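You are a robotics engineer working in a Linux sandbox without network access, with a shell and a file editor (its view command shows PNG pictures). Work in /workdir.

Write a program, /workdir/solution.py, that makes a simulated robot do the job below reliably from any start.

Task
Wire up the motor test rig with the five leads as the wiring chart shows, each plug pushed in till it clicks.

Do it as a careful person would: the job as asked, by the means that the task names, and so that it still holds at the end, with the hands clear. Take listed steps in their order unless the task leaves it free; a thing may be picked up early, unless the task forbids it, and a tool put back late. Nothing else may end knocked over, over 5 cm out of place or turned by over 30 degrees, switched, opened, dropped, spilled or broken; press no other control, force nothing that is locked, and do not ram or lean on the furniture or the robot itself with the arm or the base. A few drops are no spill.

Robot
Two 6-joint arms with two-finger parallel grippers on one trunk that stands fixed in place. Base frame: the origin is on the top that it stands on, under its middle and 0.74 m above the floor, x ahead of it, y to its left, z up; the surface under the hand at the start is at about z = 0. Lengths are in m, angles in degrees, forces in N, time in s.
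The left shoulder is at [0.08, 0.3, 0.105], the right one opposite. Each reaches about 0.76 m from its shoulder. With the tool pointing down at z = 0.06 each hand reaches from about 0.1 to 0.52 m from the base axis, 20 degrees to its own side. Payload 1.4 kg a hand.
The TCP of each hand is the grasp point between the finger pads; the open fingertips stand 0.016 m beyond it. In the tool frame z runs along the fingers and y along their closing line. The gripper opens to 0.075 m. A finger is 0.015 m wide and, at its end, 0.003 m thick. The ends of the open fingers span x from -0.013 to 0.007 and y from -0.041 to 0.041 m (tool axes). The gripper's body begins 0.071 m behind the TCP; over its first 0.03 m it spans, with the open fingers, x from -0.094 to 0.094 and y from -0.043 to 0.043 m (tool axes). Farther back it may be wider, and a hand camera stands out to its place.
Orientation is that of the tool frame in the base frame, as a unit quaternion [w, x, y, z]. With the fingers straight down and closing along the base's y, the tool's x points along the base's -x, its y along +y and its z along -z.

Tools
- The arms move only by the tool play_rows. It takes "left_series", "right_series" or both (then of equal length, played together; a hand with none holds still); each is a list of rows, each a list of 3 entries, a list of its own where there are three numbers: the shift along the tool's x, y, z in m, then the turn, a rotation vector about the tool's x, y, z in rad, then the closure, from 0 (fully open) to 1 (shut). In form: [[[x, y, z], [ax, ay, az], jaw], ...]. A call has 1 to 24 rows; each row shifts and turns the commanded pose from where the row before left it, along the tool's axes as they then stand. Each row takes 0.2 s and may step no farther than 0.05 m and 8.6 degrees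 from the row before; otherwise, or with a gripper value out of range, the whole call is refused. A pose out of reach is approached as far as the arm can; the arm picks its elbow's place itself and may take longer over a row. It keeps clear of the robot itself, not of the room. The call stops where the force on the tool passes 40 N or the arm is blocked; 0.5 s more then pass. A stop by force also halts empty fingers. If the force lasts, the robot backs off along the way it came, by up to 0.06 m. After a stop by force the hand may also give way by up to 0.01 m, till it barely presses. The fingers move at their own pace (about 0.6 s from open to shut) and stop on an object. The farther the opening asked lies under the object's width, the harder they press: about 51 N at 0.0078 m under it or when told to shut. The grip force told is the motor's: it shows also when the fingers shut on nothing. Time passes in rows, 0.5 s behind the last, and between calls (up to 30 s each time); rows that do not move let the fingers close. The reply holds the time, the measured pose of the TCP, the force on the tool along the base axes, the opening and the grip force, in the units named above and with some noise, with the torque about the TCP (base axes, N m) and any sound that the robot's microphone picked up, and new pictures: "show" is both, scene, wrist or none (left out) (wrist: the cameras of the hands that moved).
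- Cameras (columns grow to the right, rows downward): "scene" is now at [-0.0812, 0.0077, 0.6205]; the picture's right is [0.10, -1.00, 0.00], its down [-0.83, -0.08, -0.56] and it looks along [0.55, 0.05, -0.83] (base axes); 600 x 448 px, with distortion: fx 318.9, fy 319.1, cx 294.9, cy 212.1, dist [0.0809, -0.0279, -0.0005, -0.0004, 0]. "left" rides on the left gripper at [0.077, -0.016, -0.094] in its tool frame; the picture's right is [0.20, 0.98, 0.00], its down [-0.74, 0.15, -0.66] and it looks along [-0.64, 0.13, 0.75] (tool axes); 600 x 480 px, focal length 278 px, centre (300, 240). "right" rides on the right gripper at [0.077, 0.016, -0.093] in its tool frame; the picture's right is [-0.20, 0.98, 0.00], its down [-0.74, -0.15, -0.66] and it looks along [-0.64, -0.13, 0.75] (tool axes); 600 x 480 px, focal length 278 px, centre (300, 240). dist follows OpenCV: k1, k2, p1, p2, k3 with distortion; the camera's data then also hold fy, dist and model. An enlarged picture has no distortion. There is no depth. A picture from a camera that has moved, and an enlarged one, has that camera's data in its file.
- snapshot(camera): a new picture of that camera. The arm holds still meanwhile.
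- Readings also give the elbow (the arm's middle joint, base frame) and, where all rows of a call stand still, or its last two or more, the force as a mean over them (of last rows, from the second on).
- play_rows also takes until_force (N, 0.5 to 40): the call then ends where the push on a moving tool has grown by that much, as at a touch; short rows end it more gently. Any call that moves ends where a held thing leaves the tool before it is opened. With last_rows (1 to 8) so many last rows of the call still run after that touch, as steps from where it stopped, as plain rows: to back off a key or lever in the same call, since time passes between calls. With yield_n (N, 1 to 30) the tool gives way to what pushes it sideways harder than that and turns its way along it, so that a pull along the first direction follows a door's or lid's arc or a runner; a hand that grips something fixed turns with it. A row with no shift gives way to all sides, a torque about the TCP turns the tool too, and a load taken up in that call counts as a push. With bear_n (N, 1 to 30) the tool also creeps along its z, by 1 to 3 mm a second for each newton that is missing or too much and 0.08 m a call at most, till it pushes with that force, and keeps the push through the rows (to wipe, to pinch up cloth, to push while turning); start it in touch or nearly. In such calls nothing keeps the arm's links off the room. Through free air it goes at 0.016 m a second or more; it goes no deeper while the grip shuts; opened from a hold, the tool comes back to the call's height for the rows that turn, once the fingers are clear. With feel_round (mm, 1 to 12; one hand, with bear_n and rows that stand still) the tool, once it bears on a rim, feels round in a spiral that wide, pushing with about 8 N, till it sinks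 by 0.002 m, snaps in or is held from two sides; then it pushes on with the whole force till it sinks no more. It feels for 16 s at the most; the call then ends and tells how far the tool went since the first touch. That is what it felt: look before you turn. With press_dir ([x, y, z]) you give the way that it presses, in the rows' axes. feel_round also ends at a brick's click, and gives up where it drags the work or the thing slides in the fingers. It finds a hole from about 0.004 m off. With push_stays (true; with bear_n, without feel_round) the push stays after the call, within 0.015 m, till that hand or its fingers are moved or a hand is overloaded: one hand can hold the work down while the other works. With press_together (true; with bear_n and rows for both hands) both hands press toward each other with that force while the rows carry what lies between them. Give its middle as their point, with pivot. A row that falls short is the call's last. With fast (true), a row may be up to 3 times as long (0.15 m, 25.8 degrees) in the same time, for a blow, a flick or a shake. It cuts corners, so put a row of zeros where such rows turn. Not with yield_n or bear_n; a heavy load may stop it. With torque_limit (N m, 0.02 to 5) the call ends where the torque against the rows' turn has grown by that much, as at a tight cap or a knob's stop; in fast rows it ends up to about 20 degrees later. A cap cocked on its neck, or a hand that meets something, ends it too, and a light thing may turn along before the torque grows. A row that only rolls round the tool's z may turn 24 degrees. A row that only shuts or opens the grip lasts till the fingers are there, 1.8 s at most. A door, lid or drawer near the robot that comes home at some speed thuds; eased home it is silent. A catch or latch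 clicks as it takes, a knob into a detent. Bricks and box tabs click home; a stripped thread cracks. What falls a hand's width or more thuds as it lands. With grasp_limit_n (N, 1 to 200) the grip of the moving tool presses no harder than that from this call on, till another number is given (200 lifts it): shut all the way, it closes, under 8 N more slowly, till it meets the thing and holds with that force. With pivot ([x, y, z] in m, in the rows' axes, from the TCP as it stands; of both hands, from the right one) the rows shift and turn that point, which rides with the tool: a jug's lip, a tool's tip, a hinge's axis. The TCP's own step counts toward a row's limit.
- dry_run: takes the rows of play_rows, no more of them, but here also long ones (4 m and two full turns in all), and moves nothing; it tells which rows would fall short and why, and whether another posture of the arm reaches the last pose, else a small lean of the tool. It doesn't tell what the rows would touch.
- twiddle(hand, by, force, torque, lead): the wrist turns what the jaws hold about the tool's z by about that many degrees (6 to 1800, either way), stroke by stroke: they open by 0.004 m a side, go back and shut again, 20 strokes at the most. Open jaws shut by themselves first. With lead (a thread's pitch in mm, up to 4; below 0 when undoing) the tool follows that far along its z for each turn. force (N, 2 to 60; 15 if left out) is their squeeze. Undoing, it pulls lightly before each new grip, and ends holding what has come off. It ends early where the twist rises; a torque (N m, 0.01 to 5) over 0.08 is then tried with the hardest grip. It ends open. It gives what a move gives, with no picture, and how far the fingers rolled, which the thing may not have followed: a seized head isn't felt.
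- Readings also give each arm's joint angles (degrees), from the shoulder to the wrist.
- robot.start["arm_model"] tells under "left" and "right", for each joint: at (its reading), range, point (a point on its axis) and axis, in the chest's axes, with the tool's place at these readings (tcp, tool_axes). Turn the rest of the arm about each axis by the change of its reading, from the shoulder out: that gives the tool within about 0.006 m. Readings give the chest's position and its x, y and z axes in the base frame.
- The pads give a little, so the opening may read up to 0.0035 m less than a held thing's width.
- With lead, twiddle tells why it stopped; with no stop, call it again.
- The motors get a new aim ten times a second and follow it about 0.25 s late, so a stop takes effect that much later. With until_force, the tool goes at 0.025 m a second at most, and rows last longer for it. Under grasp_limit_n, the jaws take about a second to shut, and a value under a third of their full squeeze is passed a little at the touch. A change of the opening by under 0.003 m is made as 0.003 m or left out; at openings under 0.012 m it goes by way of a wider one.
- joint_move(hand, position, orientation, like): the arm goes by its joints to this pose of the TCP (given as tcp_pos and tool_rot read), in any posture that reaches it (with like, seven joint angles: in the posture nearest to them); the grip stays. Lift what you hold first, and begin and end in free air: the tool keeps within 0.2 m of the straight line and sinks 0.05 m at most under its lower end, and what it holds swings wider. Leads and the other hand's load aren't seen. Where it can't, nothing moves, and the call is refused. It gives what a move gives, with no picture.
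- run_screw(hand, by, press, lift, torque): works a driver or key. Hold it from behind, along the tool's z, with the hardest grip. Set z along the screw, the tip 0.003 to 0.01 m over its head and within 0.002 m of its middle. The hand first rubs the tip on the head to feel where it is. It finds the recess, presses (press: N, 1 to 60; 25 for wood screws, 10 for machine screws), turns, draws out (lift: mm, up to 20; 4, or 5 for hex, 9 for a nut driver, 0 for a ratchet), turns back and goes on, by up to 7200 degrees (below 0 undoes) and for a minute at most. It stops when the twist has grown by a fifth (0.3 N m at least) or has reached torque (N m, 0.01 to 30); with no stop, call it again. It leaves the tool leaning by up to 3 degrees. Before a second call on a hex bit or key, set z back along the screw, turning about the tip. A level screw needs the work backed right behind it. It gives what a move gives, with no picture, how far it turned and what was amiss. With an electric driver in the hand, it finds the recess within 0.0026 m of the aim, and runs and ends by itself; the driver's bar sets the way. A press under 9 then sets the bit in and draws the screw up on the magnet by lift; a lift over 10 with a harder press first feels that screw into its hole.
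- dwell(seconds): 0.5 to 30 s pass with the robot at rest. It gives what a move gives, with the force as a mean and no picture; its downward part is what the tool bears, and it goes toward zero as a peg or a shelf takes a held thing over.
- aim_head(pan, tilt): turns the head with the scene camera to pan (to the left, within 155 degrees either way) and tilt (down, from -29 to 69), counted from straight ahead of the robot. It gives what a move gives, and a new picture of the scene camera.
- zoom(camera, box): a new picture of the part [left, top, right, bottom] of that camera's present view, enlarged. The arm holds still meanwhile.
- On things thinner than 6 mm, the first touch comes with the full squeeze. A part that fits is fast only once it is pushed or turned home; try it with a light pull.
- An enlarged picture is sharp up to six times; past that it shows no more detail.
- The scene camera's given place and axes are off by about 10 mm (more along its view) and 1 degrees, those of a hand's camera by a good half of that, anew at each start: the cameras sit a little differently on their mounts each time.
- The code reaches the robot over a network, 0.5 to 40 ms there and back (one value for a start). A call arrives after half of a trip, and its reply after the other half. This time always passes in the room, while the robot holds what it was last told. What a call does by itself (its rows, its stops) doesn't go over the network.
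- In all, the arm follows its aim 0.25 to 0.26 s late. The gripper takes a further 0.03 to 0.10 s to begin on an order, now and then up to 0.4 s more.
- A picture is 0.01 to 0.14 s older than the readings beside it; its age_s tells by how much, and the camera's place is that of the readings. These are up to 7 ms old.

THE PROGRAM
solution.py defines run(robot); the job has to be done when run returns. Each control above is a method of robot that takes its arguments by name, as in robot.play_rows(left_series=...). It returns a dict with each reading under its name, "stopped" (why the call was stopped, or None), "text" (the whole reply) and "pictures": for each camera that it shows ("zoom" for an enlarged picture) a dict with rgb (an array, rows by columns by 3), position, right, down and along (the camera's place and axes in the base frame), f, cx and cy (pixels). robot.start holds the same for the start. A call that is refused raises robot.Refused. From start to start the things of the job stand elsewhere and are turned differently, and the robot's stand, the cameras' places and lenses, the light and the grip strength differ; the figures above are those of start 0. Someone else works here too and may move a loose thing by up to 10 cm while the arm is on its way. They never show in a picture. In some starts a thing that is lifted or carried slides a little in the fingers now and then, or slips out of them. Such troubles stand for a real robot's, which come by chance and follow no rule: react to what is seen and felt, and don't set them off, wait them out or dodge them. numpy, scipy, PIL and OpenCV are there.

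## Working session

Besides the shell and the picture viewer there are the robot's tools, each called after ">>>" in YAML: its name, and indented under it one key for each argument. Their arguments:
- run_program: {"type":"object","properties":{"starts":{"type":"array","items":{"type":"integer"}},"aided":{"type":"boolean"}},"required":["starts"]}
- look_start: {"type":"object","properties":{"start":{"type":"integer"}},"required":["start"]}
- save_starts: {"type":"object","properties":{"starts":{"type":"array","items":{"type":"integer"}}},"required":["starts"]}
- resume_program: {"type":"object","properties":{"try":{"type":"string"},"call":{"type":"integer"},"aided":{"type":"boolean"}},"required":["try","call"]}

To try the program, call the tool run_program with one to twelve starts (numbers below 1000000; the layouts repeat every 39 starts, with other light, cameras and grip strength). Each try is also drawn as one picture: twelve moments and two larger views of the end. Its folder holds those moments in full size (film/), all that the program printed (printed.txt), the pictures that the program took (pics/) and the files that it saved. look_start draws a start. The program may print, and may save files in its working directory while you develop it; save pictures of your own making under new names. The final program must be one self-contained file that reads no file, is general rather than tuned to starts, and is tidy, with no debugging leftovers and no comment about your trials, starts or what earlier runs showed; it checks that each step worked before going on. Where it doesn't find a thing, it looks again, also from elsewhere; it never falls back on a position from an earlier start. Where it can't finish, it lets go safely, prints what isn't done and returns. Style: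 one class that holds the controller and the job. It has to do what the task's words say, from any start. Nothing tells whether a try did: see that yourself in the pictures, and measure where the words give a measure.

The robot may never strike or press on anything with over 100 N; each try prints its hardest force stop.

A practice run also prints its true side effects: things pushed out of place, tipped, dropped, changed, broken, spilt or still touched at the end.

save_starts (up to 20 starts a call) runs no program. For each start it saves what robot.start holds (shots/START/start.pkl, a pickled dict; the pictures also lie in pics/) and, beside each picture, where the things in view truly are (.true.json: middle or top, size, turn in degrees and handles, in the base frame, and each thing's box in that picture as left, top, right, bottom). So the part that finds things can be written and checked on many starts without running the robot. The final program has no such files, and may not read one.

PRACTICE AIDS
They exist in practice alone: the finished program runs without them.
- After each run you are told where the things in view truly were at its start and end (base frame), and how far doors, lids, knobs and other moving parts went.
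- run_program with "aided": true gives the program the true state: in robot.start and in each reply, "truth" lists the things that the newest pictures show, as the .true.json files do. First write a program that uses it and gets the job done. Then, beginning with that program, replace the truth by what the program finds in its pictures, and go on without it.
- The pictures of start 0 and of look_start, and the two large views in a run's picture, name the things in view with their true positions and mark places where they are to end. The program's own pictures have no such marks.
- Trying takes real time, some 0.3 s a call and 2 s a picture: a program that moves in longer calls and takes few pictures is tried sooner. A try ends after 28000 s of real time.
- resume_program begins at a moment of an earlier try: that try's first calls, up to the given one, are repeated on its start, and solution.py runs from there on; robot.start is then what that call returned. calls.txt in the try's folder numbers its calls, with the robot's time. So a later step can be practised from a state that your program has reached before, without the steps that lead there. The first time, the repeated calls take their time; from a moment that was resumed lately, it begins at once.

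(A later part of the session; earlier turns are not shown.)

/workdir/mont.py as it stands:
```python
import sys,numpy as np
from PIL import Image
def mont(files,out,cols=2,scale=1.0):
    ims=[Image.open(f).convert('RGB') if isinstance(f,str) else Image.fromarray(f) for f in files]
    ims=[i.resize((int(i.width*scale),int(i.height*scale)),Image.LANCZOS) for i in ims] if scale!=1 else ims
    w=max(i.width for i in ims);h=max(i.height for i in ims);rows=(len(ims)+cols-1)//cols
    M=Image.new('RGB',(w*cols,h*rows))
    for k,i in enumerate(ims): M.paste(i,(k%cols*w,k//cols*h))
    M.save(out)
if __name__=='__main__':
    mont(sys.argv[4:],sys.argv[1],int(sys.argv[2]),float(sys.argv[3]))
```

```bash
cd /workdir && sed -n 1,290p part2.py
```

```text
class Wiring:
    """The controller of both arms, and the job."""

    def __init__(self, robot):
        self.robot, self.heard = robot, ""
        self.arms = [Record(name=name, side=side, chain=make_chain(robot.start, name), jaw=0.0, sag=np.zeros(6), lag=LAG,
                            correction=np.eye(4), white=None, rig=None, held=None, astray=False)
                     for name, side in (("left", 1), ("right", -1))]
        self.take_readings(robot.start)
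        for arm in self.arms:
            arm.aim = arm.tool
            arm.mount = inverse(arm.tool) @ make_view(robot.start["pictures"][arm.name], None).camera
        self.scene, self.rig, self.labels, self.seated = None, None, [], set()
        self.leads = [Record(colour=colour, plugs=[], trace=None, hops=0, setbacks=0, missed=[]) for colour in ORDER]

    # Readings and moves

    def call(self, control, **arguments):
        try:
            reply = getattr(self.robot, control)(**arguments)
        except self.robot.Refused as refusal:
            raise Setback(f"{control} was refused: {refusal}") from refusal
        self.heard += "".join(line for line in reply["text"].splitlines() if line.startswith("heard:"))
        return reply

    def take_readings(self, reply):
        for arm in self.arms:
            w, x, y, z = reply[arm.name + "_tool_rot"]
            arm.tool = pose(Rotation.from_quat([x, y, z, w]).as_matrix(), reply[arm.name + "_tcp_pos"])
            arm.joints, _ = joints_for(arm.chain, arm.tool, np.array(reply[arm.name + "_joint angles"])[JOINTS] * DEG)
            arm.force = np.array(reply[arm.name + "_wrist_force"])
            arm.opening = reply[arm.name + "_grip_width"]

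    def play(self, arm, aims, step=0.04):
        """Leads the arm's aim through these poses in straight lines."""
        rows = []
        for aim in aims:
            change = inverse(arm.aim) @ aim
            spin = turn_of(change[:3, :3])
            count = int(max(np.linalg.norm(change[:3, 3]) / step, np.linalg.norm(spin) / (8 * DEG))) + 1
            rows += [[(turn(spin * k / count).T @ change[:3, 3] / count).tolist(), (spin / count).tolist(), arm.jaw]
                     for k in range(count)]
            arm.aim = aim
        for first in range(0, len(rows), 24):
            reply = self.call("play_rows", **{arm.name + "_series": rows[first:first + 24]})
            self.take_readings(reply)
            if reply["stopped"] or "out of reach" in reply["text"]:
                arm.aim, arm.astray = arm.tool, True
                raise Setback(f"the {arm.name} arm was stopped: {reply['stopped'] or 'out of reach'}")

    def go(self, arm, *path, step=0.04):
        """Moves along a path and eases into its end, aiming beyond it by as much as each joint lags."""
        joints = arm.joints
        for tool in path:
            before, (joints, _) = joints, joints_for(arm.chain, tool, joints)
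        way, old = joints - before, arm.joints
        sense = np.tanh(way / (0.15 * DEG))
        aim = joints + arm.sag + sense * arm.lag
        length = np.linalg.norm(twist(forward(arm.chain, before)[0], path[-1]) * (1, 1, 1, 0.2, 0.2, 0.2))
        shares = [left / length for left in np.array([24, 12, 5, 1.5]) * MM if left < length] + [0]
        self.play(arm, [*path[:-1], *(forward(arm.chain, aim - share * way)[0] for share in shares)], step)
        if np.linalg.norm(arm.force) < 4 and apply(arm.tool, HEEL)[2] > 0.02 and not arm.astray:
            moved = (abs(way) > 0.4 * DEG) & (abs(arm.joints - old) > 0.2 * DEG)
            short = np.clip(joints - arm.joints, -DEG, DEG) * moved
            arm.sag = arm.sag + 0.45 * short
            arm.lag = np.clip(arm.lag + 0.2 * sense * short, 0.4 * LAG, 1.8 * LAG)

    def set_opening(self, arm, opening):
        arm.jaw = float(max(1 - opening / FULL_OPENING, 0))
        self.play(arm, [arm.aim] * 3)

    def reset_aim(self, arm, tool):
        """Goes to a pose in free air by the joints, after which the arm's aim is known again."""
        x, y, z, w = Rotation.from_matrix(tool[:3, :3]).as_quat().tolist()
        self.take_readings(self.call("joint_move", hand=arm.name, position=tool[:3, 3].tolist(), orientation=[w, x, y, z]))
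        arm.aim, arm.astray = tool, False

    def park(self, arm):
        home = hand_pose((0.27, arm.side * 0.47, 0.2), arm.side * 30 * DEG, 25 * DEG)
        if np.linalg.norm(arm.tool[:3, 3] - home[:3, 3]) > 0.03:
            self.go(arm, shift(max(0.15 - arm.tool[2, 3], 0) * UP) @ arm.tool, home)
        if arm.astray:
            self.reset_aim(arm, home)

    # Looking

    def zoom(self, camera, uv, power, size):
        half = np.array(size) / power / 2
        uv = np.clip(uv, half, size - half)
        return self.call("zoom", camera=camera, box=np.concatenate([uv - half, uv + half]).tolist())["pictures"]["zoom"]

    def look(self, arm, point, power):
        """A view from the hand's camera, enlarged about a point of the base frame."""
        lens = self.robot.start["pictures"][arm.name]
        cam = apply(inverse(arm.tool @ arm.mount), point)
        uv = cam[:2] / max(cam[2], 0.01) * lens["f"] + (lens["cx"], lens["cy"])
        picture = self.zoom(arm.name, uv, power, lens["rgb"].shape[1::-1])
        view = make_view(picture, arm.white, arm.correction)
        view.tool, view.opening = view.camera @ inverse(arm.mount), arm.opening
        return view

    def overlook(self, point, power):
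        """A view from the head's camera, enlarged about a point of the base frame."""
        picture = self.zoom("scene", pixels(self.scene, np.eye(4), point), power, self.scene.rgb.shape[1::-1])
        return make_view(picture, self.scene.white)

    def calibrate_camera(self, arm):
        """Finds how the hand's camera sits, from where it shows the open fingers' ends."""
        views = []
        for k in range(6):
            self.go(arm, hand_pose((0.25 - 0.012 * k, arm.side * (0.27 - 0.035 * (k % 3)), 0.13), 0, 5 * DEG))
            views.append(self.look(arm, apply(arm.tool, HEEL - 10 * MM * UP), 2))
            arm.white = views[-1].white = find_white(views[0].rgb[:200])
            tips = find_fingertips(views[-2:]) if k else None
            if tips is None:
                continue
            view = views[-2]
            ends = HEEL + np.array([[-0.3, -1.5, -0.3], [-0.3, 1.5, -0.3]]) * MM + np.outer((-0.5, 0.5), view.opening * LEFT)
            marks = point_marks(view, ends, tips, np.full(2, 4.0), np.zeros(2))
            eye, sigma = arm.mount[:3, 3], np.array([8 * MM] * 3 + [0.5 * DEG] * 3)
            delta = solve_pose([marks], view.tool, eye, sigma, np.zeros(6), 100)
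            if (abs(delta) < 3.5 * sigma).all():
                mount = inverse(nudged(np.eye(4), eye, delta)) @ arm.mount
                arm.correction, arm.mount = inverse(arm.mount) @ mount, mount
                return
        raise Setback(f"the {arm.name} camera does not show the fingers")

    def find_rig(self):
        """Finds the boxes with the head's camera and learns their labels."""
        sigma = np.array([0.06, 0.06, 0.012, 0.02, 0.02, 0.1])
        ahead = [self.overlook((0.39, y, 0.03), 3) for y in (0.17, -0.02, -0.2)]
        guesses = sorted(itertools.product((0.39, 0.33, 0.45), np.arange(-0.15, 0.26, 0.05)),
                         key=lambda g: np.hypot(3 * (g[0] - 0.39), g[1] - 0.06))
        for x, y in guesses:
            fit = fit_rig(ahead, shift((x, y, 0)), [], SOCKETS, np.zeros(3), sigma, 0.045)
            if len(fit.rims) >= 7:
                break
        else:
            raise Setback("the rig is not in sight")
        views = [self.overlook(apply(fit.pose, on_face(y, SOCKET_Z)), 6) for y in (0.112, 0.0, -0.105, -0.2)]
        self.rig = refine_rig(views, fit.pose, [], SOCKETS, np.zeros(3), sigma, np.zeros(6)).pose
        self.labels = learn_labels(views, self.rig)
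        for arm in self.arms:
            arm.rig = shift(-self.rig[2, 3] * UP) @ levelled(self.rig)

    def open_sockets(self, colour=None):
        return [socket for socket in (sockets_of(colour) if colour else SOCKETS) if socket not in self.seated]

    def track_rig(self, arm, socket, power, doubt, reach):
        """Corrects where the rig stands in an arm's readings, which are off by an amount that varies."""
        view = self.look(arm, apply(arm.rig @ seat_of(socket), (0, 0, -5 * MM)), power)
        sigma = np.repeat(doubt, 3) * np.repeat((MM, DEG), 3)
        fit = fit_rig([view], arm.rig, self.labels, self.open_sockets(), seat_of(socket)[:3, 3], sigma, reach)
        if len(fit.rims) + len(fit.labels) < (2 if reach > 0.02 else 1):
            raise Setback(f"the {arm.name} camera does not show {socket}")
        arm.rig = fit.pose

    def survey(self):
        """Looks which plugs are in their sockets, where the others lie, and where the cords run."""
        centres = [(-0.1, y) for y in (0.17, -0.03, -0.25)]
        views = [self.overlook(apply(self.rig, (*centre, 0)), 2.6) for centre in centres]
        self.seated = {s for s in self.seated if any(shows_plug(v, self.rig @ seat_of(s), SOCKETS[s][1]) for v in views)}
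        for lead in self.leads:
            count = len(self.open_sockets(lead.colour))
            lead.trace = trace_lead(views, self.rig, lead.colour, hanging=count < 2)
            lead.plugs = distinct([found for view, centre in zip(views, centres) if count
                                   for found in loose_plugs(view, self.rig, lead.colour, centre, 0.24, 1.7)], count)

    def search(self, lead):
        """Looks again for a lead's plugs, more closely with the head's camera and then with the hands' cameras."""
        count, found = len(self.open_sockets(lead.colour)), []
        windows = [(apply(plug, MIDDLE), 6) for plug in lead.plugs] + [((-0.1, y, 0), 3.5) for y in (-0.1, 0.08, -0.28, 0.26)]
        for centre, power in windows:
            view = self.overlook(apply(self.rig, centre), power)
            found += loose_plugs(view, self.rig, lead.colour, centre, 0.7 / power, 1.55)
            lead.plugs = distinct(found, count)
            if len(lead.plugs) == count and min(rating for rating, _ in sorted(found, key=lambda f: -f[0])[:count]) > 1.8:
                return
        for centre, _ in windows[-4:]:
            arm, tool = self.arms_for(centre[1])[0], hand_pose((-0.11, centre[1], 0.13), 0, 5 * DEG)
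            if len(lead.plugs) < count and self.reaches(arm, [tool]):
                self.go(arm, arm.rig @ tool)
                found += loose_plugs(self.look(arm, apply(arm.rig, centre), 1), arm.rig, lead.colour, centre, 0.16, 1.55)
                lead.plugs = distinct(found, count)
                self.park(arm)

    # Planning

    def room(self, tool, opening):
        """How far the hand stays from the boxes and the seated plugs, at a pose in the rig's frame."""
        plugs = [apply(seat_of(s), plug_for(s).body * [[-1.4, -0.5, -0.5], [0, 0.5, 0.5]]) for s in self.seated]
        return clearance(apply(tool, hand_points(opening)), np.array([*BOXES, *MOTOR, *plugs]))

    def reaches(self, arm, tools):
        """Whether an arm gets through these poses of the rig's frame, with some travel left in each joint."""
        path = [arm.aim] + [arm.rig @ tool for tool in tools]
        if any(slack(arm.chain, tool) < 5 * DEG for tool in path[1:]):
            return False
        changes = [inverse(a) @ b for a, b in zip(path, path[1:])]
        rows = [[change[:3, 3].tolist(), turn_of(change[:3, :3]).tolist(), arm.jaw] for change in changes]
        return "short" not in self.call("dry_run", **{arm.name + "_series": rows})["text"]

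    def can_go_down(self, arm, tool, colour):
        """Whether a hand can come down to a pose on the bench, also if it turns out to be a little nearer."""
        nearer = shift(-12 * MM * AHEAD) @ tool
        return (self.room(tool, PLUGS[colour].body[1] + LEEWAY) > 4 * MM
                and self.reaches(arm, [shift(0.13 * UP) @ tool, shift(0.06 * UP) @ nearer, nearer]))

    def arms_for(self, y):
        return sorted(self.arms, key=lambda arm: -arm.side * apply(self.rig, y * LEFT)[1])

    def arm_for(self, lead, plug, socket):
        """An arm that can take a plug by its rear and put it in; after setbacks the other arm gets its turn."""
        seat = grip_pose(seat_of(socket), lead.colour)
        arms = self.arms_for((plug[1, 3] + SOCKETS[socket][0]) / 2)
        for arm in arms[::-1] if lead.setbacks % 3 == 2 else arms:
            if (self.can_go_down(arm, grip_pose(levelled(plug), lead.colour), lead.colour)
                    and self.reaches(arm, [shift((-0.06, 0, 0.035)) @ seat, seat])):
                return arm
        return None

    def other_cords(self, lead):
        return np.vstack([other.trace for other in self.leads if other is not lead])

    def ends_of(self, lead):
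        """A lead's loose plugs, each with its socket, its side and its partner's pose: left goes to left."""
        sockets = sockets_of(lead.colour)
        ends = dict(zip(self.open_sockets(lead.colour), lead.plugs))
        poses = [ends.get(socket, seat_of(socket)) for socket in sockets]
        return [Record(lead=lead, plug=ends[socket], socket=socket, side=1 - 2 * k, partner=poses[1 - k],
                       other_seat=seat_of(sockets[1 - k])) for k, socket in enumerate(sockets) if socket in ends]

    def choose_lead(self, leads):
        """The first lead of the order in which the cords, lying or wired, get least in the way of the plugs."""
        def precedence_cost(first, second):
            blocked = sum(crowding(plug, first.colour, second.trace) for plug in first.plugs)
            covered = sum(crowding(plug, second.colour, wired_course(first.colour), margin=5 * MM) for plug in second.plugs)
            return 2 * blocked + covered

        def reluctance(lead):
            count = len(self.open_sockets(lead.colour))
            return 0.3 * lead.setbacks + 3 * (len(lead.plugs) < count) - 1.5 * (count == 1 or lead.hops > 0)

        cost = {(a.colour, b.colour): precedence_cost(a, b) for a, b in itertools.permutations(leads, 2)}
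        return min(itertools.permutations(leads), key=lambda order: reluctance(order[0]) + sum(
            cost[a.colour, b.colour] for a, b in itertools.combinations(order, 2)))[0]

    def places_for(self, end, keep_off, hop):
        """Places on the bench for a plug, best first: clear of cords, and within its own cord's reach.

        A hop is to take the plug past its partner's socket, so that the partner can go in without dragging it.
        """
        colour = end.lead.colour
        x, y, yaw = (grid.ravel() for grid in np.meshgrid(
            np.arange(-0.215, -0.03, 0.012), np.arange(-0.33, 0.27, 0.01), np.arange(-4, 5) * 25 * DEG))
        places = np.tile(np.eye(4), (len(x), 1, 1))
        places[:, :3, :3] = turn(np.outer(yaw, UP))
        places[:, :3, 3] = np.stack([x, y, 0 * x + PLUGS[colour].body[2] / 2], 1)
        cords = np.vstack([self.other_cords(end.lead), along(end.partner, np.arange(-0.06, 0.01, 0.004))])
        cost = (2 * crowding(places, colour, cords, margin=4 * MM) + crowding(places, colour, cords, margin=10 * MM)
                + 2 * crowding(places, colour, keep_off, margin=9 * MM) + 0.5 * crowding(places, colour, cords, GRIPS[12])
                + strain(places, end.partner) / 0.05 + crossing(places, end.partner, end.side) / 0.02
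                + hop * (strain(places, end.other_seat) / 0.04 + crossing(places, end.other_seat, end.side) / 0.04)
                + np.hypot(x - end.plug[0, 3], y - end.plug[1, 3]) / 0.4 + (yaw / (80 * DEG)) ** 2 + ramp(x, -0.15, -0.3))
        for _ in range(40):
            k = cost.argmin()
            yield places[k]
            cost[(np.hypot(x - x[k], y - y[k]) < 0.025) & (yaw == yaw[k])] = np.inf

    def grips_for(self, end):
        """The grips that may serve to move a plug, best first."""
        cords = self.other_cords(end.lead)
        return sorted(GRIPS, key=lambda grip: 2 * crowding(end.plug, end.lead.colour, cords, grip) + 0.7 * grip.on_cord
                      + 0.6 * sum(missed.heel == grip.heel for missed in end.lead.missed) + 0.01 * GRIPS.index(grip))

    # Fetching a plug

    def sight_plug(self, arm, plug, colour):
        """Finds a lying plug with the hand's camera, near where it is expected."""
        view = self.look(arm, apply(plug, MIDDLE), 2.5)
        bench = shift(0.02 * arm.rig[:3, 0]) @ arm.rig
        fits = [fit_spot(view, spot, colour, (6, 6, 6, 8, 6, 12), (4, 3, 2, 1.5, 1, 0.7))
                for _, spot in spot_plugs(view, bench, colour, apply(inverse(bench) @ plug, MIDDLE), 0.07)
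                if np.linalg.norm(twist(spot, plug)[:2]) < 0.04 and spot[:3, 0] @ plug[:3, 0] > 0.7]
        fits = [fit for fit in fits if fit.agree > 0.45]
        if not fits:
            raise Setback(f"the {colour} plug is not where it was")
        best = max(fits, key=lambda fit: fit.agree - abs((inverse(plug) @ fit.pose)[1, 3]) / 0.05)
```

```bash
cd /workdir && sed -n 290,556p part2.py; cat spy.py full.py lg.sh
```

```text
        best = max(fits, key=lambda fit: fit.agree - abs((inverse(plug) @ fit.pose)[1, 3]) / 0.05)
        return upright(best.pose, colour)

    def follow_plug(self, arm, plug, colour):
        fit = best_fit(self.look(arm, apply(plug, MIDDLE), 4), plug, colour, (4, 4, 4, 3, 3, 4))
        if fit.agree < 0.4:
            raise Setback(f"the {colour} plug is not where it was")
        return upright(fit.pose, colour)

    def fetch(self, arm, end, grip):
        """Takes a plug, whose pose in the rig's frame is known roughly, and lifts it off the bench."""
        colour, plug = end.lead.colour, arm.rig @ end.plug
        end.lead.missed.append(grip)
        arm.jaw = float(1 - (PLUGS[colour].body[1] + LEEWAY) / FULL_OPENING)
        self.go(arm, *(shift(z * UP) @ grip_pose(plug, colour, grip) for z in (0.13, 0.06)))
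        plug = self.sight_plug(arm, plug, colour)
        self.go(arm, shift(0.014 * UP) @ grip_pose(plug, colour, grip))
        plug = self.follow_plug(arm, plug, colour)
        for z in (0, -1.5 * MM):
            self.go(arm, shift(z * UP) @ grip_pose(plug, colour, grip), step=0.01)
            plug = self.follow_plug(arm, plug, colour)
            if arm.tool[2, 3] - grip_pose(plug, colour, grip)[2, 3] < 2 * MM:
                break
        self.set_opening(arm, 0)
        if abs(arm.opening + 1.5 * MM - (5 * MM if grip.on_cord else section(plug, colour)[0])) > 2.2 * MM:
            raise Setback(f"the fingers did not close on the {colour} plug")
        arm.held = Record(end=end, colour=colour, pose=inverse(arm.tool) @ plug, deeper=np.zeros(3))
        back = np.clip(apply(inverse(arm.rig) @ plug, nose_of(colour))[0] + 0.055, 0, 0.04) * -arm.rig[:3, 0]
        self.go(arm, shift(0.6 * back + 0.015 * UP) @ arm.tool, shift(back + 0.055 * UP) @ arm.tool, step=0.025)
        end.lead.missed.clear()

    def check_hold(self, arm):
        """Measures how the plug sits between the fingers."""
        held = arm.held
        view = self.look(arm, apply(arm.tool @ held.pose, MIDDLE), 4.5)
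        axis = unit(held.pose[:3, 0] * (1, 0, 1))
        start = pose(np.array([axis, LEFT, np.cross(axis, LEFT)]).T, (held.pose[:3, 3] - held.deeper) * (1, 0, 1))
        fit = best_fit(view, view.tool @ start, held.colour, (3, 0.5, 3, 0.7, 4, 0.7))
        if fit.agree < 0.5:
            raise Setback(f"the {held.colour} plug is not seen between the fingers")
        held.pose = shift(held.deeper) @ inverse(view.tool) @ fit.pose

    def deepen(self, arm, by):
        """Takes the held plug to be farther along the camera's line of sight, on which pictures tell little."""
        ray = unit(apply(arm.held.pose, nose_of(arm.held.colour)) - arm.mount[:3, 3])
        arm.held.deeper = arm.held.deeper + by * ray
        arm.held.pose = shift(by * ray) @ arm.held.pose

    def lay_down(self, arm, tool):
        """Lowers the held plug to the bench, with the tool at a pose of the rig's frame, and lets go."""
        tool = arm.rig @ tool
        self.go(arm, shift(max(tool[2, 3] + 0.055 - arm.tool[2, 3], 0) * UP) @ arm.tool, shift(0.055 * UP) @ tool,
                shift(3 * MM * UP) @ tool, step=0.03)
        self.let_go(arm)

    def let_go(self, arm):
        arm.held = None
        self.set_opening(arm, arm.opening + LEEWAY)
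        self.go(arm, shift(0.035 * UP - 0.008 * arm.rig[:3, 0]) @ arm.tool)

    def drop_off(self, arm, end, grip, places):
        """The tool's pose for the first of these places where the arm can leave a plug for plugging in."""
        colour, fallback = end.lead.colour, None
        rolls = np.array((-48, 48) if on_edge(end.plug) and not grip.on_cord else (0,)) * DEG
        for place, roll in itertools.product(places, rolls[::-1] if end.lead.hops % 4 > 1 else rolls):
            tool = shift(abs(roll) * 0.011 * UP) @ place @ pose(turn(roll * AHEAD)) @ grip_pose(np.eye(4), colour, grip)
            if apply(tool, hand_points(0.03))[:, 2].min() > -6 * MM and self.can_go_down(arm, tool, colour):
                if self.arm_for(end.lead, place, end.socket):
                    return tool
                fallback = tool if fallback is None else fallback
        return fallback

    def relocate(self, end, keep_off=np.zeros((0, 2)), hop=False):
        """Moves a plug to a better place on the bench; one that stands on its edge is tipped over on the way."""
        colour = end.lead.colour
        places = list(self.places_for(end, keep_off, hop))
        for grip, arm in itertools.product(self.grips_for(end), self.arms_for((end.plug[1, 3] + places[0][1, 3]) / 2)):
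            if self.can_go_down(arm, grip_pose(end.plug, colour, grip), colour):
                tool = self.drop_off(arm, end, grip, places)
                if tool is not None:
                    self.fetch(arm, end, grip)
                    return self.lay_down(arm, tool)
        raise Setback(f"no arm can take the {colour} plug")

    # Plugging in

    def tool_for(self, arm, socket, tip):
        """The tool's pose that holds the plug straight, with its tip at this offset from the socket's mouth."""
        return arm.rig @ seat_of(socket) @ shift(tip - nose_of(arm.held.colour)) @ inverse(arm.held.pose)

    def tip_of(self, arm, socket):
        return apply(inverse(arm.rig @ seat_of(socket)) @ arm.tool @ arm.held.pose, nose_of(arm.held.colour))

    def tip_jacobian(self, arm):
        """How the joints move the held plug's tip, in the rig's axes, and how they turn it."""
        tool, jacobian = forward(arm.chain, arm.joints)
        lever = tool[:3, :3] @ apply(arm.held.pose, nose_of(arm.held.colour))
        return np.vstack([arm.rig[:3, :3].T @ (jacobian[:3] + np.cross(jacobian[3:].T, lever).T), jacobian[3:]])

    def bear(self, arm, steps):
        """Plays steps: a tool pose, a forward force at the tip, and the way (1 or -1) that the tip is to go.

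        The joints are springs, so each is aimed beyond its place by what it needs to give that force.
        A force that would be too much for the elbow leans downward, along the forearm.
        """
        jacobian = self.tip_jacobian(arm)
        onward, (ahead, _, up) = np.linalg.solve(jacobian, np.eye(6)[0]), jacobian[:3] / STIFFNESS
        joints, aims = arm.joints, []
        for tool, force, way in steps:
            before, (joints, _) = joints, joints_for(arm.chain, tool, joints)
            give = arm.sag + np.tanh((joints - before + way * onward * MM) / (0.1 * DEG)) * arm.lag + force * ahead
            excess = give[ELBOW] - np.clip(give[ELBOW], -ELBOW_GIVE, ELBOW_GIVE)
            aims.append(forward(arm.chain, joints + give - excess / up[ELBOW] * up)[0])
        self.play(arm, aims)

    def touch(self, arm, socket, spot):
        """Sets the nose lightly on the box's face at a spot, and returns where it came to rest."""
        self.go(arm, self.tool_for(arm, socket, spot - 17 * MM * AHEAD))
        self.track_rig(arm, socket, 2, (4, 0.7), 0.012)
        self.check_hold(arm)
        if self.room(inverse(arm.rig) @ self.tool_for(arm, socket, nose_of(arm.held.colour)), arm.opening) < MM:
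            raise Setback(f"the {arm.held.colour} plug sits too far back in the fingers")
        self.go(arm, self.tool_for(arm, socket, spot - 7 * MM * AHEAD))
        self.track_rig(arm, socket, 2, (2, 0.7), 0.008)
        self.bear(arm, [(self.tool_for(arm, socket, spot + x * MM * AHEAD), force, 1)
                        for x, force in ((-3, 0), (-1, 0), (0, 0), (0.5, 1), (0.5, 2), (0.5, 2))])
        self.track_rig(arm, socket, 2, (2, 0.7), 0.008)
        self.deepen(arm, np.clip(-self.tip_of(arm, socket)[0], -4 * MM, 4 * MM))
        return self.tip_of(arm, socket)

    def enter(self, arm, socket, spot):
        """Brings the nose into the socket's mouth, aiming anew by what it missed."""
        trim = np.zeros(3)
        for _ in range(5):
            miss = (self.touch(arm, socket, spot + trim) - spot) * (0, 1, 1)
            if np.linalg.norm(miss) < 1.7 * MM:
                return True
            trim -= 0.4 * np.clip(miss, -3 * MM, 3 * MM)
            self.back_out(arm)
        return False

    def push(self, arm, socket):
        """Pushes straight on, ever harder, till the plug clicks. Gives up if the nose is not in the hole."""
        anchor, axis, last = self.tool_for(arm, socket, np.zeros(3)), arm.rig[:3, 0], 3
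        start = apply(anchor @ arm.held.pose, nose_of(arm.held.colour))
        self.heard = ""
        for force in (11, 17, 21, 23, 25, 27):
            depth = (apply(arm.tool @ arm.held.pose, nose_of(arm.held.colour)) - start) @ axis
            tool = shift(axis * (depth + MM)) @ anchor
            try:
                self.bear(arm, [(tool, f, 1) for f in (*np.linspace(last, force, 4)[1:], force)])
                if not self.clicked():
                    self.track_rig(arm, socket, 2, (3, 0.7), 0.008)
            except Setback:
                if not self.clicked():
                    raise
            tip, last = self.tip_of(arm, socket), force
            if self.clicked() or tip[0] < (force - 14) * 0.15 * MM or np.hypot(*tip[1:]) > 3 * MM:
                break
        return self.clicked()

    def clicked(self):
        return "snap" in self.heard or "click" in self.heard

    def back_out(self, arm):
        tool, axis = arm.tool, arm.rig[:3, 0]
        self.bear(arm, [(shift(-k * MM * axis) @ tool, 0, -1) for k in (0, 0, 2, 5, 9, 14, 20, 26)])

    def plug_in(self, arm, socket):
        self.check_hold(arm)
        self.go(arm, shift(0.01 * UP) @ arm.tool, self.tool_for(arm, socket, np.array([-0.05, 0, 0.035])),
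                self.tool_for(arm, socket, np.array([-0.042, 0, 0.015])))
        self.track_rig(arm, socket, 1.3, (15, 3), 0.04)
        for spot in np.array([(0, 0, 0.5), (0, 0, 1.5), (0, 0, -0.7), (0, 0, 0.5)]) * MM:
            if self.enter(arm, socket, spot):
                if self.push(arm, socket):
                    self.seated.add(socket)
                    arm.held = None
                    self.play(arm, [forward(arm.chain, arm.joints + arm.sag)[0]] * 2)
                    return self.let_go(arm)
                self.back_out(arm)
        raise Setback(f"the {arm.held.colour} plug does not go into {socket}")

    # The job

    def prepare(self):
        for arm in self.arms:
            self.reset_aim(arm, hand_pose((0.3, arm.side * 0.29, 0.15), 0, 5 * DEG))
            self.calibrate_camera(arm)
            self.park(arm)
        picture = self.call("aim_head", pan=0, tilt=57)["pictures"]["scene"]
        self.scene = make_view(picture, find_white(picture["rgb"][220:340, 160:440]))
        self.find_rig()
        for arm, socket in zip(self.arms, ("tester A", "tester SENSOR")):
            self.go(arm, arm.rig @ seat_of(socket) @ hand_pose((-0.08, 0, 0.07), 0, 20 * DEG))
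            self.track_rig(arm, socket, 1.3, (15, 3), 0.045)
            self.park(arm)

    def advance(self, lead):
        """Does a lead's next step: one plug goes into its socket, or to a better place on the bench."""
        colour, cords = lead.colour, self.other_cords(lead)
        if lead.missed or len(lead.plugs) < len(self.open_sockets(colour)):
            self.search(lead)
        if len(lead.plugs) < len(self.open_sockets(colour)):
            raise Setback(f"a {colour} plug is not in sight")
        course = wired_course(colour)
        for end in (end for other in self.leads if other is not lead for end in self.ends_of(other)):
            if crowding(end.plug, end.lead.colour, course, margin=3 * MM) > 0.5 and lead.setbacks < 3:
                if crowding(end.plug, end.lead.colour, self.other_cords(end.lead)) < 0.5 and not end.lead.missed:
                    return self.relocate(end, keep_off=course)
        ends = self.ends_of(lead)
        ready = [end for end in ends if len(ends) == 1 or max(
            strain(seat_of(end.socket), end.partner), crossing(seat_of(end.socket), end.partner, end.side)
        ) < 0.012 + 0.025 * lead.hops]
        standing = [end for end in ends if on_edge(end.plug)]
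        if standing or not ready:
            end = max(standing or ends, key=lambda end: abs(end.plug[1, 3] - SOCKETS[end.socket][0]))
            self.relocate(end, hop=not ready)
            lead.hops += 1
            return
        end = min(ready, key=lambda end: crowding(end.plug, colour, cords) + abs(end.plug[1, 3] - SOCKETS[end.socket][0]))
        free = crowding(end.plug, colour, cords) < 0.7 and len(lead.missed) < 2
        arm = self.arm_for(lead, end.plug, end.socket) if free else None
        if arm is None:
            return self.relocate(end)
        self.fetch(arm, end, REAR_GRIP)
        self.plug_in(arm, end.socket)

    def recover(self, arm):
        """Lays down what the hand still holds, and takes the hand out of the way."""
        held = arm.held
        if held and arm.opening > 2 * MM:
            if (inverse(arm.rig) @ arm.tool @ held.pose)[0, 3] > -0.025:
                self.back_out(arm)
            held.end.plug = levelled(inverse(arm.rig) @ arm.tool @ held.pose)
            tool = self.drop_off(arm, held.end, REAR_GRIP, self.places_for(held.end, np.zeros((0, 2)), False))
            if tool is not None:
                self.lay_down(arm, tool)
        if arm.held or arm.tool[2, 3] < 0.1:
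            self.let_go(arm)
        self.park(arm)

    def step(self):
        """Surveys the bench and does one step. Tells whether anything was left to try."""
        self.survey()
        leads = [lead for lead in self.leads if self.open_sockets(lead.colour) and lead.setbacks < 8]
        if not leads:
            return False
        lead = self.choose_lead(leads)
        try:
            self.advance(lead)
            for arm in self.arms:
                self.park(arm)
        except Setback as setback:
            print(setback)
            lead.setbacks += 1
            for arm in self.arms:
                self.recover(arm)
        return True

    def run(self):
        self.prepare()
        for _ in range(40):
            if not self.step():
                break
        if self.open_sockets():
            print("not plugged in:", ", ".join(self.open_sockets()))
"""dev only: logs what job.py does"""
import sys,glob,pickle,functools,time,os
import numpy as np, cv2
from PIL import Image
import job
from job import *
np.set_printoptions(precision=1,suppress=True,linewidth=220)
_f=open('dev.txt','w'); T0=time.time(); N=[0]; PIC=[0]
def log(*a): print(f'{N[0]:4d}',*a,file=_f,flush=True)
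def eul(T): return Rotation.from_matrix(T[:3,:3]).as_euler('xyz',degrees=True)
def show(T): return f'{T[:3,3]*1e3}{eul(T)}'
class Spy:
    def __init__(s,robot): s._r=robot; s.start=robot.start; s.Refused=robot.Refused; s.last=robot.start
    def __getattr__(s,name):
        def call(**k):
            o=getattr(s._r,name)(**k); N[0]+=1
            if 'left_tcp_pos' in o: s.last=o
            known=('every row','left hand would','right hand would','time:','left_','right_','chest','head','left joints','right joints','taken','stops so far','row ','the last pose','another posture','no posture')
            extra=[l for l in o['text'].split('\n') if not l.startswith(known) and 'times; it has' not in l and l]
            if extra: log('   #',extra)
            return o
        return call
def wrap(owner,name,after):
    fn=getattr(owner,name)
    @functools.wraps(fn)
    def w(*a,**k):
        r=fn(*a,**k); after(r,*a,**k); return r
    setattr(owner,name,w)
def keep(tag,im):
    os.makedirs('dbg',exist_ok=True); Image.fromarray(im).save(f'dbg/{N[0]:04d}_{tag}.jpg',quality=88)
def bright(view): return ((np.clip(view.rgb,0,255)/255)**0.7*255).astype(np.uint8).copy()
def dots(im,m,T):
    for p,w,q in zip(pixels(m.view,T,m.points),m.weight,m.found):
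        p,q=(tuple(int(c) for c in np.clip(a,-1e3,2e3)*16) for a in (p,q))
        cv2.circle(im,p,14,(0,255,0) if w>0 else (255,0,255),-1,cv2.LINE_AA,4)
        if w>0: cv2.line(im,p,q,(0,255,255),1,cv2.LINE_AA,4)
def after_plug(r,view,start,colour,*a):
    if hasattr(view,'tool'):
        log('    plug',colour,'%.2f'%r.agree,show(r.pose),'in grip',show(grip_pose(np.eye(4),colour)@inverse(view.tool)@r.pose))
        im=bright(view)
        if r.marks: dots(im,r.marks,r.pose)
        keep('plug',im)
def after_rig(r,views,*a):
    if hasattr(views[0],'tool'):
        log('    rig',show(r.pose),'rims',''.join(sorted(s[0]+s.split()[1][0] for s in r.rims)),'labels',''.join(sorted(s[0]+s.split()[1][0] for s in r.labels)))
        im=bright(views[0])
        for m in r.edges+r.words: dots(im,m,r.pose)
        keep('rig',im)
wrap(job,'best_fit',after_plug); wrap(job,'fit_rig',after_rig)
wrap(Wiring,'calibrate_camera',lambda r,s,arm:log('mount',arm.name,arm.mount[:3,3]*1e3,turn_of(arm.correction[:3,:3])/DEG))
wrap(Wiring,'find_rig',lambda r,s:log('scene rig',show(s.rig)))
wrap(Wiring,'go',lambda r,s,arm,*p,**k:log('  go',arm.name,p[-1][:3,3]*1e3,'miss',twist(p[-1],arm.tool)*([1e3]*3+[57.3]*3),'F',arm.force,'w %.1f'%(arm.opening*1e3)))
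def save(w,tag=''):
    d={k:v for k,v in w.__dict__.items() if k!='robot'}
    pickle.dump((N[0],d,w.robot.start),open(f'state_{N[0]}.pkl','wb')); log('state',tag,'real %.0f'%(time.time()-T0))
def restore(robot,path):
    w=Wiring.__new__(Wiring); N[0],d,start=pickle.load(open('/workdir/runs/'+path,'rb')); w.__dict__.update(d)
    w.robot=Spy(robot); w.robot.start=start
    for a in w.arms:
        if a.held and not hasattr(a.held,'deeper'): a.held.deeper=np.zeros(3)
    return w
def keep_view(r,s,arm,*a):
    os.makedirs('views',exist_ok=True)
    pickle.dump(dict(rgb=r.rgb.astype(np.uint8),f=r.f,centre=r.centre,camera=r.camera,tool=r.tool,opening=r.opening,held=arm.held,rig=arm.rig,arm=arm.name,white=r.white),open(f'views/{N[0]:04d}.pkl','wb'))
wrap(Wiring,'look',keep_view)
def load_view(path):
    d=pickle.load(open(path,'rb')); v=make_view(dict(rgb=d['rgb'],f=d['f'],cx=d['centre'][0]+.5,cy=d['centre'][1]+.5,position=d['camera'][:3,3],right=d['camera'][:3,0],down=d['camera'][:3,1],along=d['camera'][:3,2]),find_white(pickle.load(open([f for f in sorted(glob.glob(os.path.dirname(path)+'/*.pkl'))][0 if d['arm']=='left' else 2],'rb'))['rgb'][:200]) if d.get('white') is None else d['white'])
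    v.tool,v.opening,v.held,v.rig,v.arm=d['tool'],d['opening'],d['held'],d['rig'],d['arm']
    if v.tool is None: del v.tool
    return v

def before(owner,name,fn0):
    fn=getattr(owner,name)
    @functools.wraps(fn)
    def w(*a,**k):
        fn0(*a,**k); return fn(*a,**k)
    setattr(owner,name,w)
def tiplog(tag):
    def f(r,s,arm,socket,*a):
        if arm.held:
            T=inverse(arm.rig@seat_of(socket))@arm.tool@arm.held.pose
            log('   '+tag,socket,np.round(s.tip_of(arm,socket)*1e3,2).tolist(),eul(T),'F',arm.force)
    return f
wrap(Wiring,'track_rig',tiplog('tip'))
wrap(Wiring,'push',lambda r,s,arm,socket:log('PUSH',socket,r,'F',arm.force))
def short(p): return '(%.0f,%.0f,%.0f°%s)'%(p[0,3]*1e3,p[1,3]*1e3,heading(p)/DEG,' EDGE' if on_edge(p) else '')
BGR=dict(yellow=(255,230,0),orange=(255,130,0),white=(255,255,255),blue=(60,120,255),red=(255,0,0))
def after_survey(r,s):
    log('SURVEY seated',len(s.seated),' '.join(l.colour[0]+''.join(short(p)+'%.1f'%crowding(p,l.colour,s.other_cords(l)) for p in l.plugs) for l in s.leads if l.plugs))
    x,y=np.meshgrid(np.arange(0.07,-0.3,-MM),np.arange(0.38,-0.42,-MM),indexing='ij'); im=np.zeros((*x.shape,3),np.float32)
    for v in (VIEWS[-3],VIEWS[-1],VIEWS[-2]):
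        uv=pixels(v,s.rig,np.stack([x,y,0*x+0.004],-1)); ok=in_picture(v,uv); im[ok]=sample(v.rgb,uv)[ok]
    im=((np.clip(im,0,255)/255)**0.75*255).astype(np.uint8); tr=im//4
    P=lambda p:(int((0.38-p[1])*1e3),int((0.07-p[0])*1e3))
    for l in s.leads:
        for p in l.trace:
            u,v=P(p)
            if 0<=v<tr.shape[0] and 0<=u<tr.shape[1]: tr[v,u]=BGR[l.colour]
        for p in l.plugs: a,b=along(p,[-0.026,0.012]); cv2.arrowedLine(tr,P(a),P(b),(0,255,0),1,cv2.LINE_AA,tipLength=.3)
    cv2.putText(im,str(N[0]),(5,20),0,.7,(255,255,255),2); keep('top',im); keep('trace',tr)
wrap(Wiring,'survey',after_survey)
wrap(Wiring,'search',lambda r,s,l:log('SEARCH',l.colour,[short(p) for p in l.plugs]))
wrap(Wiring,'sight_plug',lambda r,s,arm,plug,*a:log('   sight off',twist(plug,r)*([1e3]*3+[57.3]*3)))
before(Wiring,'fetch',lambda s,arm,end,grip:log('FETCH',arm.name,end.lead.colour,short(end.plug),'grip %.0f %d %.0f'%(grip.heel*1e3,grip.way,grip.tilt/DEG)))
before(Wiring,'lay_down',lambda s,arm,tool:log('LAY',arm.name,show(tool)))
before(Wiring,'plug_in',lambda s,arm,socket:(log('PLUG IN',arm.name,socket),save(s)))
before(Wiring,'relocate',lambda s,end,**k:log('RELOCATE',end.lead.colour,end.socket,'hop' if k.get('hop') else 'clear' if 'keep_off' in k else ''))
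before(Wiring,'step',lambda s:save(s))
job.print=lambda *a:log('PRINT',*a)
VIEWS=[]
def keep_scene(r,s,*a):
    VIEWS.append(r); os.makedirs('views',exist_ok=True)
    pickle.dump(dict(rgb=r.rgb.astype(np.uint8),f=r.f,centre=r.centre,camera=r.camera,tool=None,opening=0,held=None,rig=s.rig,arm='scene',white=r.white),open(f'views/{N[0]:04d}.pkl','wb'))
wrap(Wiring,'overlook',keep_scene)
def truth(w,*names):
    o=w.robot.snapshot(camera='scene'); o2=w.robot.snapshot(camera='left')
    seen=[]
    for r in (o,o2):
        T=r['truth']; T=T if isinstance(T,list) else sum(T.values(),[])
        for t in T:
            s=str({k:t[k] for k in t if k in('name','centre','size','yaw','tilt','foot_top_z','top','middle')})
            if any(n in t['name'] for n in names) and s not in seen: seen.append(s); log('   TRUTH',s)

wrap(Wiring,'touch',lambda r,s,arm,socket,start:log('  TOUCH',np.round(start*1e3,1).tolist(),np.round(r*1e3,2).tolist(),'deeper %.1f'%(1e3*np.linalg.norm(arm.held.deeper)*np.sign(arm.held.deeper[2]))))
def where(w,arm,colour):
    r=w.robot.snapshot(camera=arm.name); T=r['truth']; T=T if isinstance(T,list) else sum(T.values(),[])
    c=[t for t in T if t['name']==colour+' plug']; p=apply(arm.tool@arm.held.pose,(-0.008,0,0))
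    if not c: return None
    t=min(c,key=lambda t:np.linalg.norm(p-t['centre'])); return t['centre'],t['yaw'],t['tilt'],t['foot_top_z']
import sys; sys.path.insert(0,'/workdir')
from spy import *
def run(robot):
    w=Wiring(Spy(robot)); w.run(); print('seated',len(w.seated),'calls',N[0],'setbacks',sum(l.setbacks for l in w.leads))
#!/bin/bash
# usage: lg.sh rundir [from to]
grep -E "SURVEY|SEARCH|FETCH|PLUG IN|PUSH .* False|PRINT|heard: [^s]|RELOC|LAY|stopped|Traceback" $1/dev.txt | awk -v a=${2:-0} -v b=${3:-99999} '$1>=a && $1<=b' | cut -c1-${4:-260}
```

```bash
cd /workdir && ./lg.sh runs/038_start24 0 480 200 | head -80; awk '$1>=160 && $1<=170' runs/038_start24/dev.txt | cut -c1-220; ls runs/038_start24/dbg | awk -F_ '$1>=160 && $1<=215' | tr '\n' ' '
```

```text
  29 SURVEY seated 0 w(-27,-56,0°)0.0(-27,-108,0°)0.0 b(-118,-123,-12°)1.0(-128,-174,-10°)0.0 o(-25,119,-20°)0.0(-42,70,-21°)0.0 r(-86,-244,-15°)0.0(-99,-294,-14°)0.0 y(-90,159,-2°)0.0(-92,107,-2°)1.0
  31 FETCH left white (-27,-56,0°) grip -24 1 30
  39 PLUG IN left tester SENSOR
  61 SURVEY seated 1 w(-27,-108,0°)0.0 b(-118,-123,-11°)0.8(-128,-174,-11°)0.0 o(-25,119,-21°)0.0(-42,70,-21°)0.0 r(-86,-244,-15°)0.0(-99,-294,-14°)0.0 y(-90,159,-2°)0.0(-93,107,-2°)1.0
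  63 FETCH right white (-27,-108,0°) grip -24 1 30
  71 PLUG IN right motor SENSOR
  93 SURVEY seated 2 b(-118,-123,-11°)1.0(-128,-174,-11°)0.0 o(-25,119,-20°)0.0(-42,70,-21°)0.0 r(-86,-244,-15°)0.0(-99,-294,-14°)0.0 y(-90,159,-2°)0.0(-93,107,-2°)1.0
  95 FETCH right blue (-128,-174,-11°) grip -24 1 30
 103 PLUG IN right motor A
 125 SURVEY seated 3 b(-101,-87,53°)0.0 o(-25,119,-21°)0.0(-42,70,-21°)0.0 r(-85,-244,-15°)1.0(-99,-294,-14°)0.0 y(-90,159,-2°)0.0(-93,107,-2°)1.0
 127 FETCH right blue (-101,-87,53°) grip -24 1 30
 135 PLUG IN right tester A
 157 SURVEY seated 4 o(-25,119,-21°)0.0(-42,70,-21°)0.0 r(-86,-244,-15°)0.0(-99,-294,-14°)0.0 y(-90,159,-2°)0.0(-92,107,-2°)1.0
 157 RELOCATE red tester B hop
 161 FETCH right red (-86,-244,-15°) grip -24 1 30
 165 PRINT the red plug is not where it was
 171 SURVEY seated 4 o(-25,119,-22°)0.0(-42,70,-21°)0.0 r(-86,-244,-15°)0.0(-99,-294,-14°)0.0 y(-90,159,-2°)0.0(-93,107,-2°)1.0
 172 SEARCH red ['(-85,-244,-15°)', '(-99,-294,-15°)']
 172 RELOCATE red tester B hop
 176 FETCH right red (-85,-244,-15°) grip -13 1 30
 184 LAY right [-109.9 -180.    17.4][180.  30. 180.]
 191 SURVEY seated 4 o(-25,119,-21°)0.0(-42,70,-21°)0.0 r(-74,-193,-1°)0.0(-99,-294,-22°)0.0 y(-90,159,-2°)0.0(-93,107,-2°)1.0
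 193 FETCH right red (-99,-294,-22°) grip -24 1 30
 197 PRINT the red plug is not where it was
 203 SURVEY seated 4 o(-25,119,-22°)0.0(-42,70,-21°)0.0 r(-74,-193,-1°)0.0(-99,-294,-22°)0.0 y(-90,159,-2°)0.0(-93,107,-2°)1.0
 204 SEARCH red ['(-74,-194,-2°)', '(-98,-295,-23°)']
 206 FETCH right red (-98,-295,-23°) grip -24 1 30
 210 PRINT the red plug is not where it was
 216 SURVEY seated 4 o(-25,119,-21°)0.0(-42,70,-21°)0.0 r(-74,-193,-1°)0.0(-99,-294,-22°)0.0 y(-90,159,-2°)0.0(-93,107,-2°)1.0
 217 SEARCH red ['(-74,-194,-2°)', '(-99,-295,-23°)']
 217 RELOCATE red motor B 
 221 FETCH right red (-99,-295,-23°) grip -13 1 30
 225 PRINT the red plug is not where it was
 231 SURVEY seated 4 o(-25,119,-21°)0.0(-42,70,-21°)0.0 r(-74,-193,-1°)0.0(-99,-294,-22°)0.0 y(-90,159,-2°)0.0(-93,107,-2°)1.0
 232 SEARCH red ['(-74,-194,-2°)', '(-98,-295,-23°)']
 232 RELOCATE red motor B 
 236 FETCH right red (-98,-295,-23°) grip -13 1 30
 240 PRINT the red plug is not where it was
 246 SURVEY seated 4 o(-25,119,-21°)0.0(-42,70,-21°)0.0 r(-74,-194,-2°)0.0(-99,-294,-22°)0.0 y(-90,159,-2°)0.0(-93,107,-2°)1.0
 247 SEARCH red ['(-74,-194,-2°)', '(-98,-295,-23°)']
 247 RELOCATE red motor B 
 251 FETCH right red (-98,-295,-23°) grip -50 1 30
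 255 PRINT the red plug is not where it was
 261 SURVEY seated 4 o(-25,119,-21°)0.0(-42,70,-21°)0.0 r(-74,-193,-1°)0.0(-99,-294,-23°)0.0 y(-90,159,-2°)0.0(-93,107,-2°)1.0
 261 RELOCATE orange motor C hop
 267 FETCH left orange (-42,70,-21°) grip -24 1 30
 275 LAY left [-58.5 -99.   17.4][-180.   30.  155.]
 282 SURVEY seated 4 o(-61,56,19°)0.0(-24,-113,-43°)0.0 r(-74,-194,-2°)0.0(-99,-294,-22°)0.0 y(-90,159,-2°)0.0(-93,107,-2°)0.0
 284 FETCH left orange (-61,56,19°) grip -24 1 30
 292 PLUG IN left tester C
 314 SURVEY seated 5 o(-26,-108,-31°)0.0 r(-74,-194,-2°)0.0(-99,-294,-22°)0.0 y(-90,159,-2°)0.0(-92,107,-2°)0.0
 316 FETCH right orange (-26,-108,-31°) grip -24 1 30
 320 PRINT the orange plug is not where it was
 326 SURVEY seated 5 o(-26,-108,-31°)0.0 r(-74,-193,-1°)0.0(-99,-294,-22°)0.0 y(-90,159,-3°)0.0(-92,107,-2°)0.0
 327 SEARCH orange ['(-26,-108,-31°)']
 329 FETCH right orange (-26,-108,-31°) grip -24 1 30
 333 PRINT the orange plug is not where it was
 339 SURVEY seated 5 o(-26,-108,-31°)0.0 r(-74,-194,-2°)0.0(-99,-294,-22°)0.0 y(-90,159,-2°)0.0(-92,107,-2°)0.0
 340 SEARCH orange ['(-26,-108,-32°)']
 340 RELOCATE orange motor C 
 345 FETCH right orange (-26,-108,-32°) grip -13 1 30
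 349 PRINT the orange plug is not where it was
 355 SURVEY seated 5 o(-26,-108,-31°)0.0 r(-74,-193,-1°)0.0(-99,-294,-23°)0.0 y(-90,159,-2°)0.0(-92,107,-2°)0.0
 356 SEARCH orange ['(-26,-108,-32°)']
 356 RELOCATE orange motor C 
 360 FETCH right orange (-26,-108,-32°) grip -13 1 30
 364 PRINT the orange plug is not where it was
 370 SURVEY seated 5 o(-25,-108,-31°)0.0 r(-74,-193,-1°)0.0(-99,-294,-23°)0.0 y(-90,159,-3°)0.0(-92,107,-2°)0.0
 371 SEARCH orange ['(-26,-108,-32°)']
 371 RELOCATE orange motor C 
 375 FETCH right orange (-26,-108,-32°) grip -50 1 30
 382 PRINT the fingers did not close on the orange plug
 388 SURVEY seated 5 o(-34,-116,-49°)0.0 r(-74,-193,-1°)0.0(-99,-294,-23°)0.0 y(-90,159,-2°)0.0(-92,107,-2°)0.0
 390 FETCH left yellow (-90,159,-2°) grip -24 1 30
 398 PLUG IN left supply OUTPUT
 413    # ['stopped in row 4 (left hand): the arm was blocked; the commanded pose is now the measured one']
 413 PRINT the left arm was stopped: stopped in row 4 (left hand): the arm was blocked; the commanded pose is now the measured one
 417 LAY left [-60.9 160.   17.4][180.  30. 180.]
 427 SURVEY seated 5 o(-34,-116,-49°)0.0 r(-74,-193,-1°)0.0(-99,-294,-22°)0.0 y(-24,161,-10°)0.0(-75,83,-31°)0.0
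 428 SEARCH orange ['(-34,-116,-49°)']
 161 FETCH right red (-86,-244,-15°) grip -24 1 30
 162   go right [ 302.  -171.5   86.6] miss [-1.6  0.2 -7.  -0.3  1.3  0.6] F [0.2 0.4 1. ] w 23.6
 163    sight off [-22.6   2.3  -9.8   1.5   1.2   0.5]
 164   go right [ 279.6 -169.5   31.4] miss [ 0.1  0.4 -0.1 -0.   0.1 -0.1] F [ 0.  -0.2  1. ] w 23.6
 165     plug red 0.37 [ 317.1 -172.3    2.5][-0.2 -5.7 -7.3] in grip [ 11.1   4.  -18.8][-0.  -4.   3.8]
 165 PRINT the red plug is not where it was
 167   go right [ 271.9 -169.5   65.8] miss [-0.8 -0.7 -0.1 -0.3  0.1 -0.2] F [ 0.2 -0.8 -0.5] w 36.4
 168   go right [ 270. -470.  200.] miss [-0.9  0.6 -3.4  0.8  0.6 -0. ] F [-0.9  0.8 -2.2] w 36.4
 168 state  real 320
0165_plug.jpg 0171_top.jpg 0171_trace.jpg 0180_plug.jpg 0182_plug.jpg 0191_top.jpg 0191_trace.jpg 0197_plug.jpg 0203_top.jpg 0203_trace.jpg 0210_plug.jpg 
```

```bash
cd /workdir && D=runs/038_start24/dbg && python3 mont.py m.png 3 1 $D/0165_plug.jpg $D/0197_plug.jpg $D/0320_plug.jpg runs/038_start2/dbg/0297_plug.jpg runs/038_start28/dbg/0264_plug.jpg runs/038_start28/dbg/0439_plug.jpg; for s in "24 193 197" "24 316 320" "2 293 297" "28 260 264" "28 435 439" "28 103 105" "28 485 487"; do set -- $s; awk -v a=$2 -v b=$3 '$1>=a && $1<=b' runs/038_start$1/dev.txt | cut -c1-200; echo; done
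```

```text
 193 FETCH right red (-99,-294,-22°) grip -24 1 30
 194   go right [ 293.1 -219.6   87.6] miss [-0.6  1.7  0.7  0.3 -0.2  0.5] F [-0.2  0.3  0.5] w 23.2
 195    sight off [-27.3   2.2 -10.4   1.3   1.4   0.1]
 196   go right [ 266.1 -217.6   32. ] miss [ 0.5 -0.4 -1.7 -0.3 -0.1 -0.2] F [1.9 0.6 0.4] w 23.2
 197     plug red 0.31 [ 303.7 -225.6    2.1][ -0.2  -5.5 -15.2] in grip [ 11.5   4.8 -18.2][ 0.1 -3.9  3.7]
 197 PRINT the red plug is not where it was

 316 FETCH right orange (-26,-108,-31°) grip -24 1 30
 317   go right [356.8 -25.6  84.7] miss [-0.8  0.2  2.3  0.5  0.4  0.6] F [0.5 0.7 0.4] w 25.2
 318    sight off [-16.6   2.5  -5.5   1.4   2.4   1.1]
 319   go right [340.3 -23.7  34.4] miss [ 1.3  0.  -1.  -0.2  0.2 -0.2] F [ 0.4 -0.1  0.4] w 25.2
 320     plug orange 0.33 [368.8 -34.1   5.6][  0.    2.  -25.7] in grip [  3.4   3.2 -17.2][0.3 3.5 1.2]
 320 PRINT the orange plug is not where it was

 293 FETCH left white (-22,-39,20°) grip -24 1 30
 294   go left [352.3  11.   91.8] miss [-0.9  0.5  3.5 -0.8  0.1 -0.2] F [ 0.2 -0.6 -0.3] w 27.5
 295    sight off [ -8.8 -14.6  -7.2  -1.1   2.2  -0.4]
 296   go left [343.9  -3.3  39.7] miss [ 0.7  1.1 -1.   0.2 -0.   0.3] F [-0.1  0.2  0.3] w 27.5
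 297     plug white 0.32 [360.1   5.1  16.3][ 7.5 -4.9 19. ] in grip [ -8.3   0.8 -10.4][ 7.4 -3.6 -2.5]
 297 PRINT the white plug is not where it was

 260 FETCH left orange (-129,16,-18°) grip -24 1 30
 261   go left [240.4 109.6  71.9] miss [-1.2 -0.2  1.2  0.   0.4 -0.1] F [-0.9  0.1  0.9] w 24.5
 262    sight off [ 1.4 -8.2  4.6 -4.   1.4  1.1]
 263   go left [241.6 100.9  30.4] miss [-0.3  0.2  0.8  0.2  0.1 -0.1] F [-0.4  0.5  1. ] w 24.5
 264     plug orange 0.31 [266.3  85.7   4.3][  0.2  -3.6 -30.1] in grip [  3.5  -4.5 -15.1][ 0.1 -3.8 -7.1]
 264 PRINT the orange plug is not where it was

 435 FETCH left orange (-105,53,3°) grip -24 1 30
 436   go left [265.1 135.1  74. ] miss [ 0.8 -2.4  2.7 -0.2  0.3 -0.6] F [-0.6  0.   1.2] w 23.5
 437    sight off [-4.9 -4.8  2.4 -3.9  1.3  1.1]
 438   go left [260.4 129.8  30.9] miss [ 0.5  0.2  1.   0.  -0.1 -0.1] F [0.5 1.7 0.8] w 23.5
 439     plug orange 0.29 [299.3 123.9  -0.9][ 0.2 -5.3 -5.8] in grip [ 12.9  -4.9 -21.5][ 0.1 -4.8 -3.9]
 439 PRINT the orange plug is not where it was

 103 FETCH left blue (-28,-148,1°) grip -24 1 30
 104   go left [320.5 -71.7  61.8] miss [-0.9 -1.7  4.6 -0.7  0.1 -0.4] F [-0.5  0.4  1.5] w 23.5
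 105 PRINT the blue plug is not where it was

 485 FETCH left orange (-153,-115,-74°) grip -50 1 30
 486   go left [217.   23.   62.6] miss [ 1.8  0.6  1.6  0.3 -0.2  0.9] F [1.2 0.1 0.7] w 24.5
 487 PRINT the orange plug is not where it was
```

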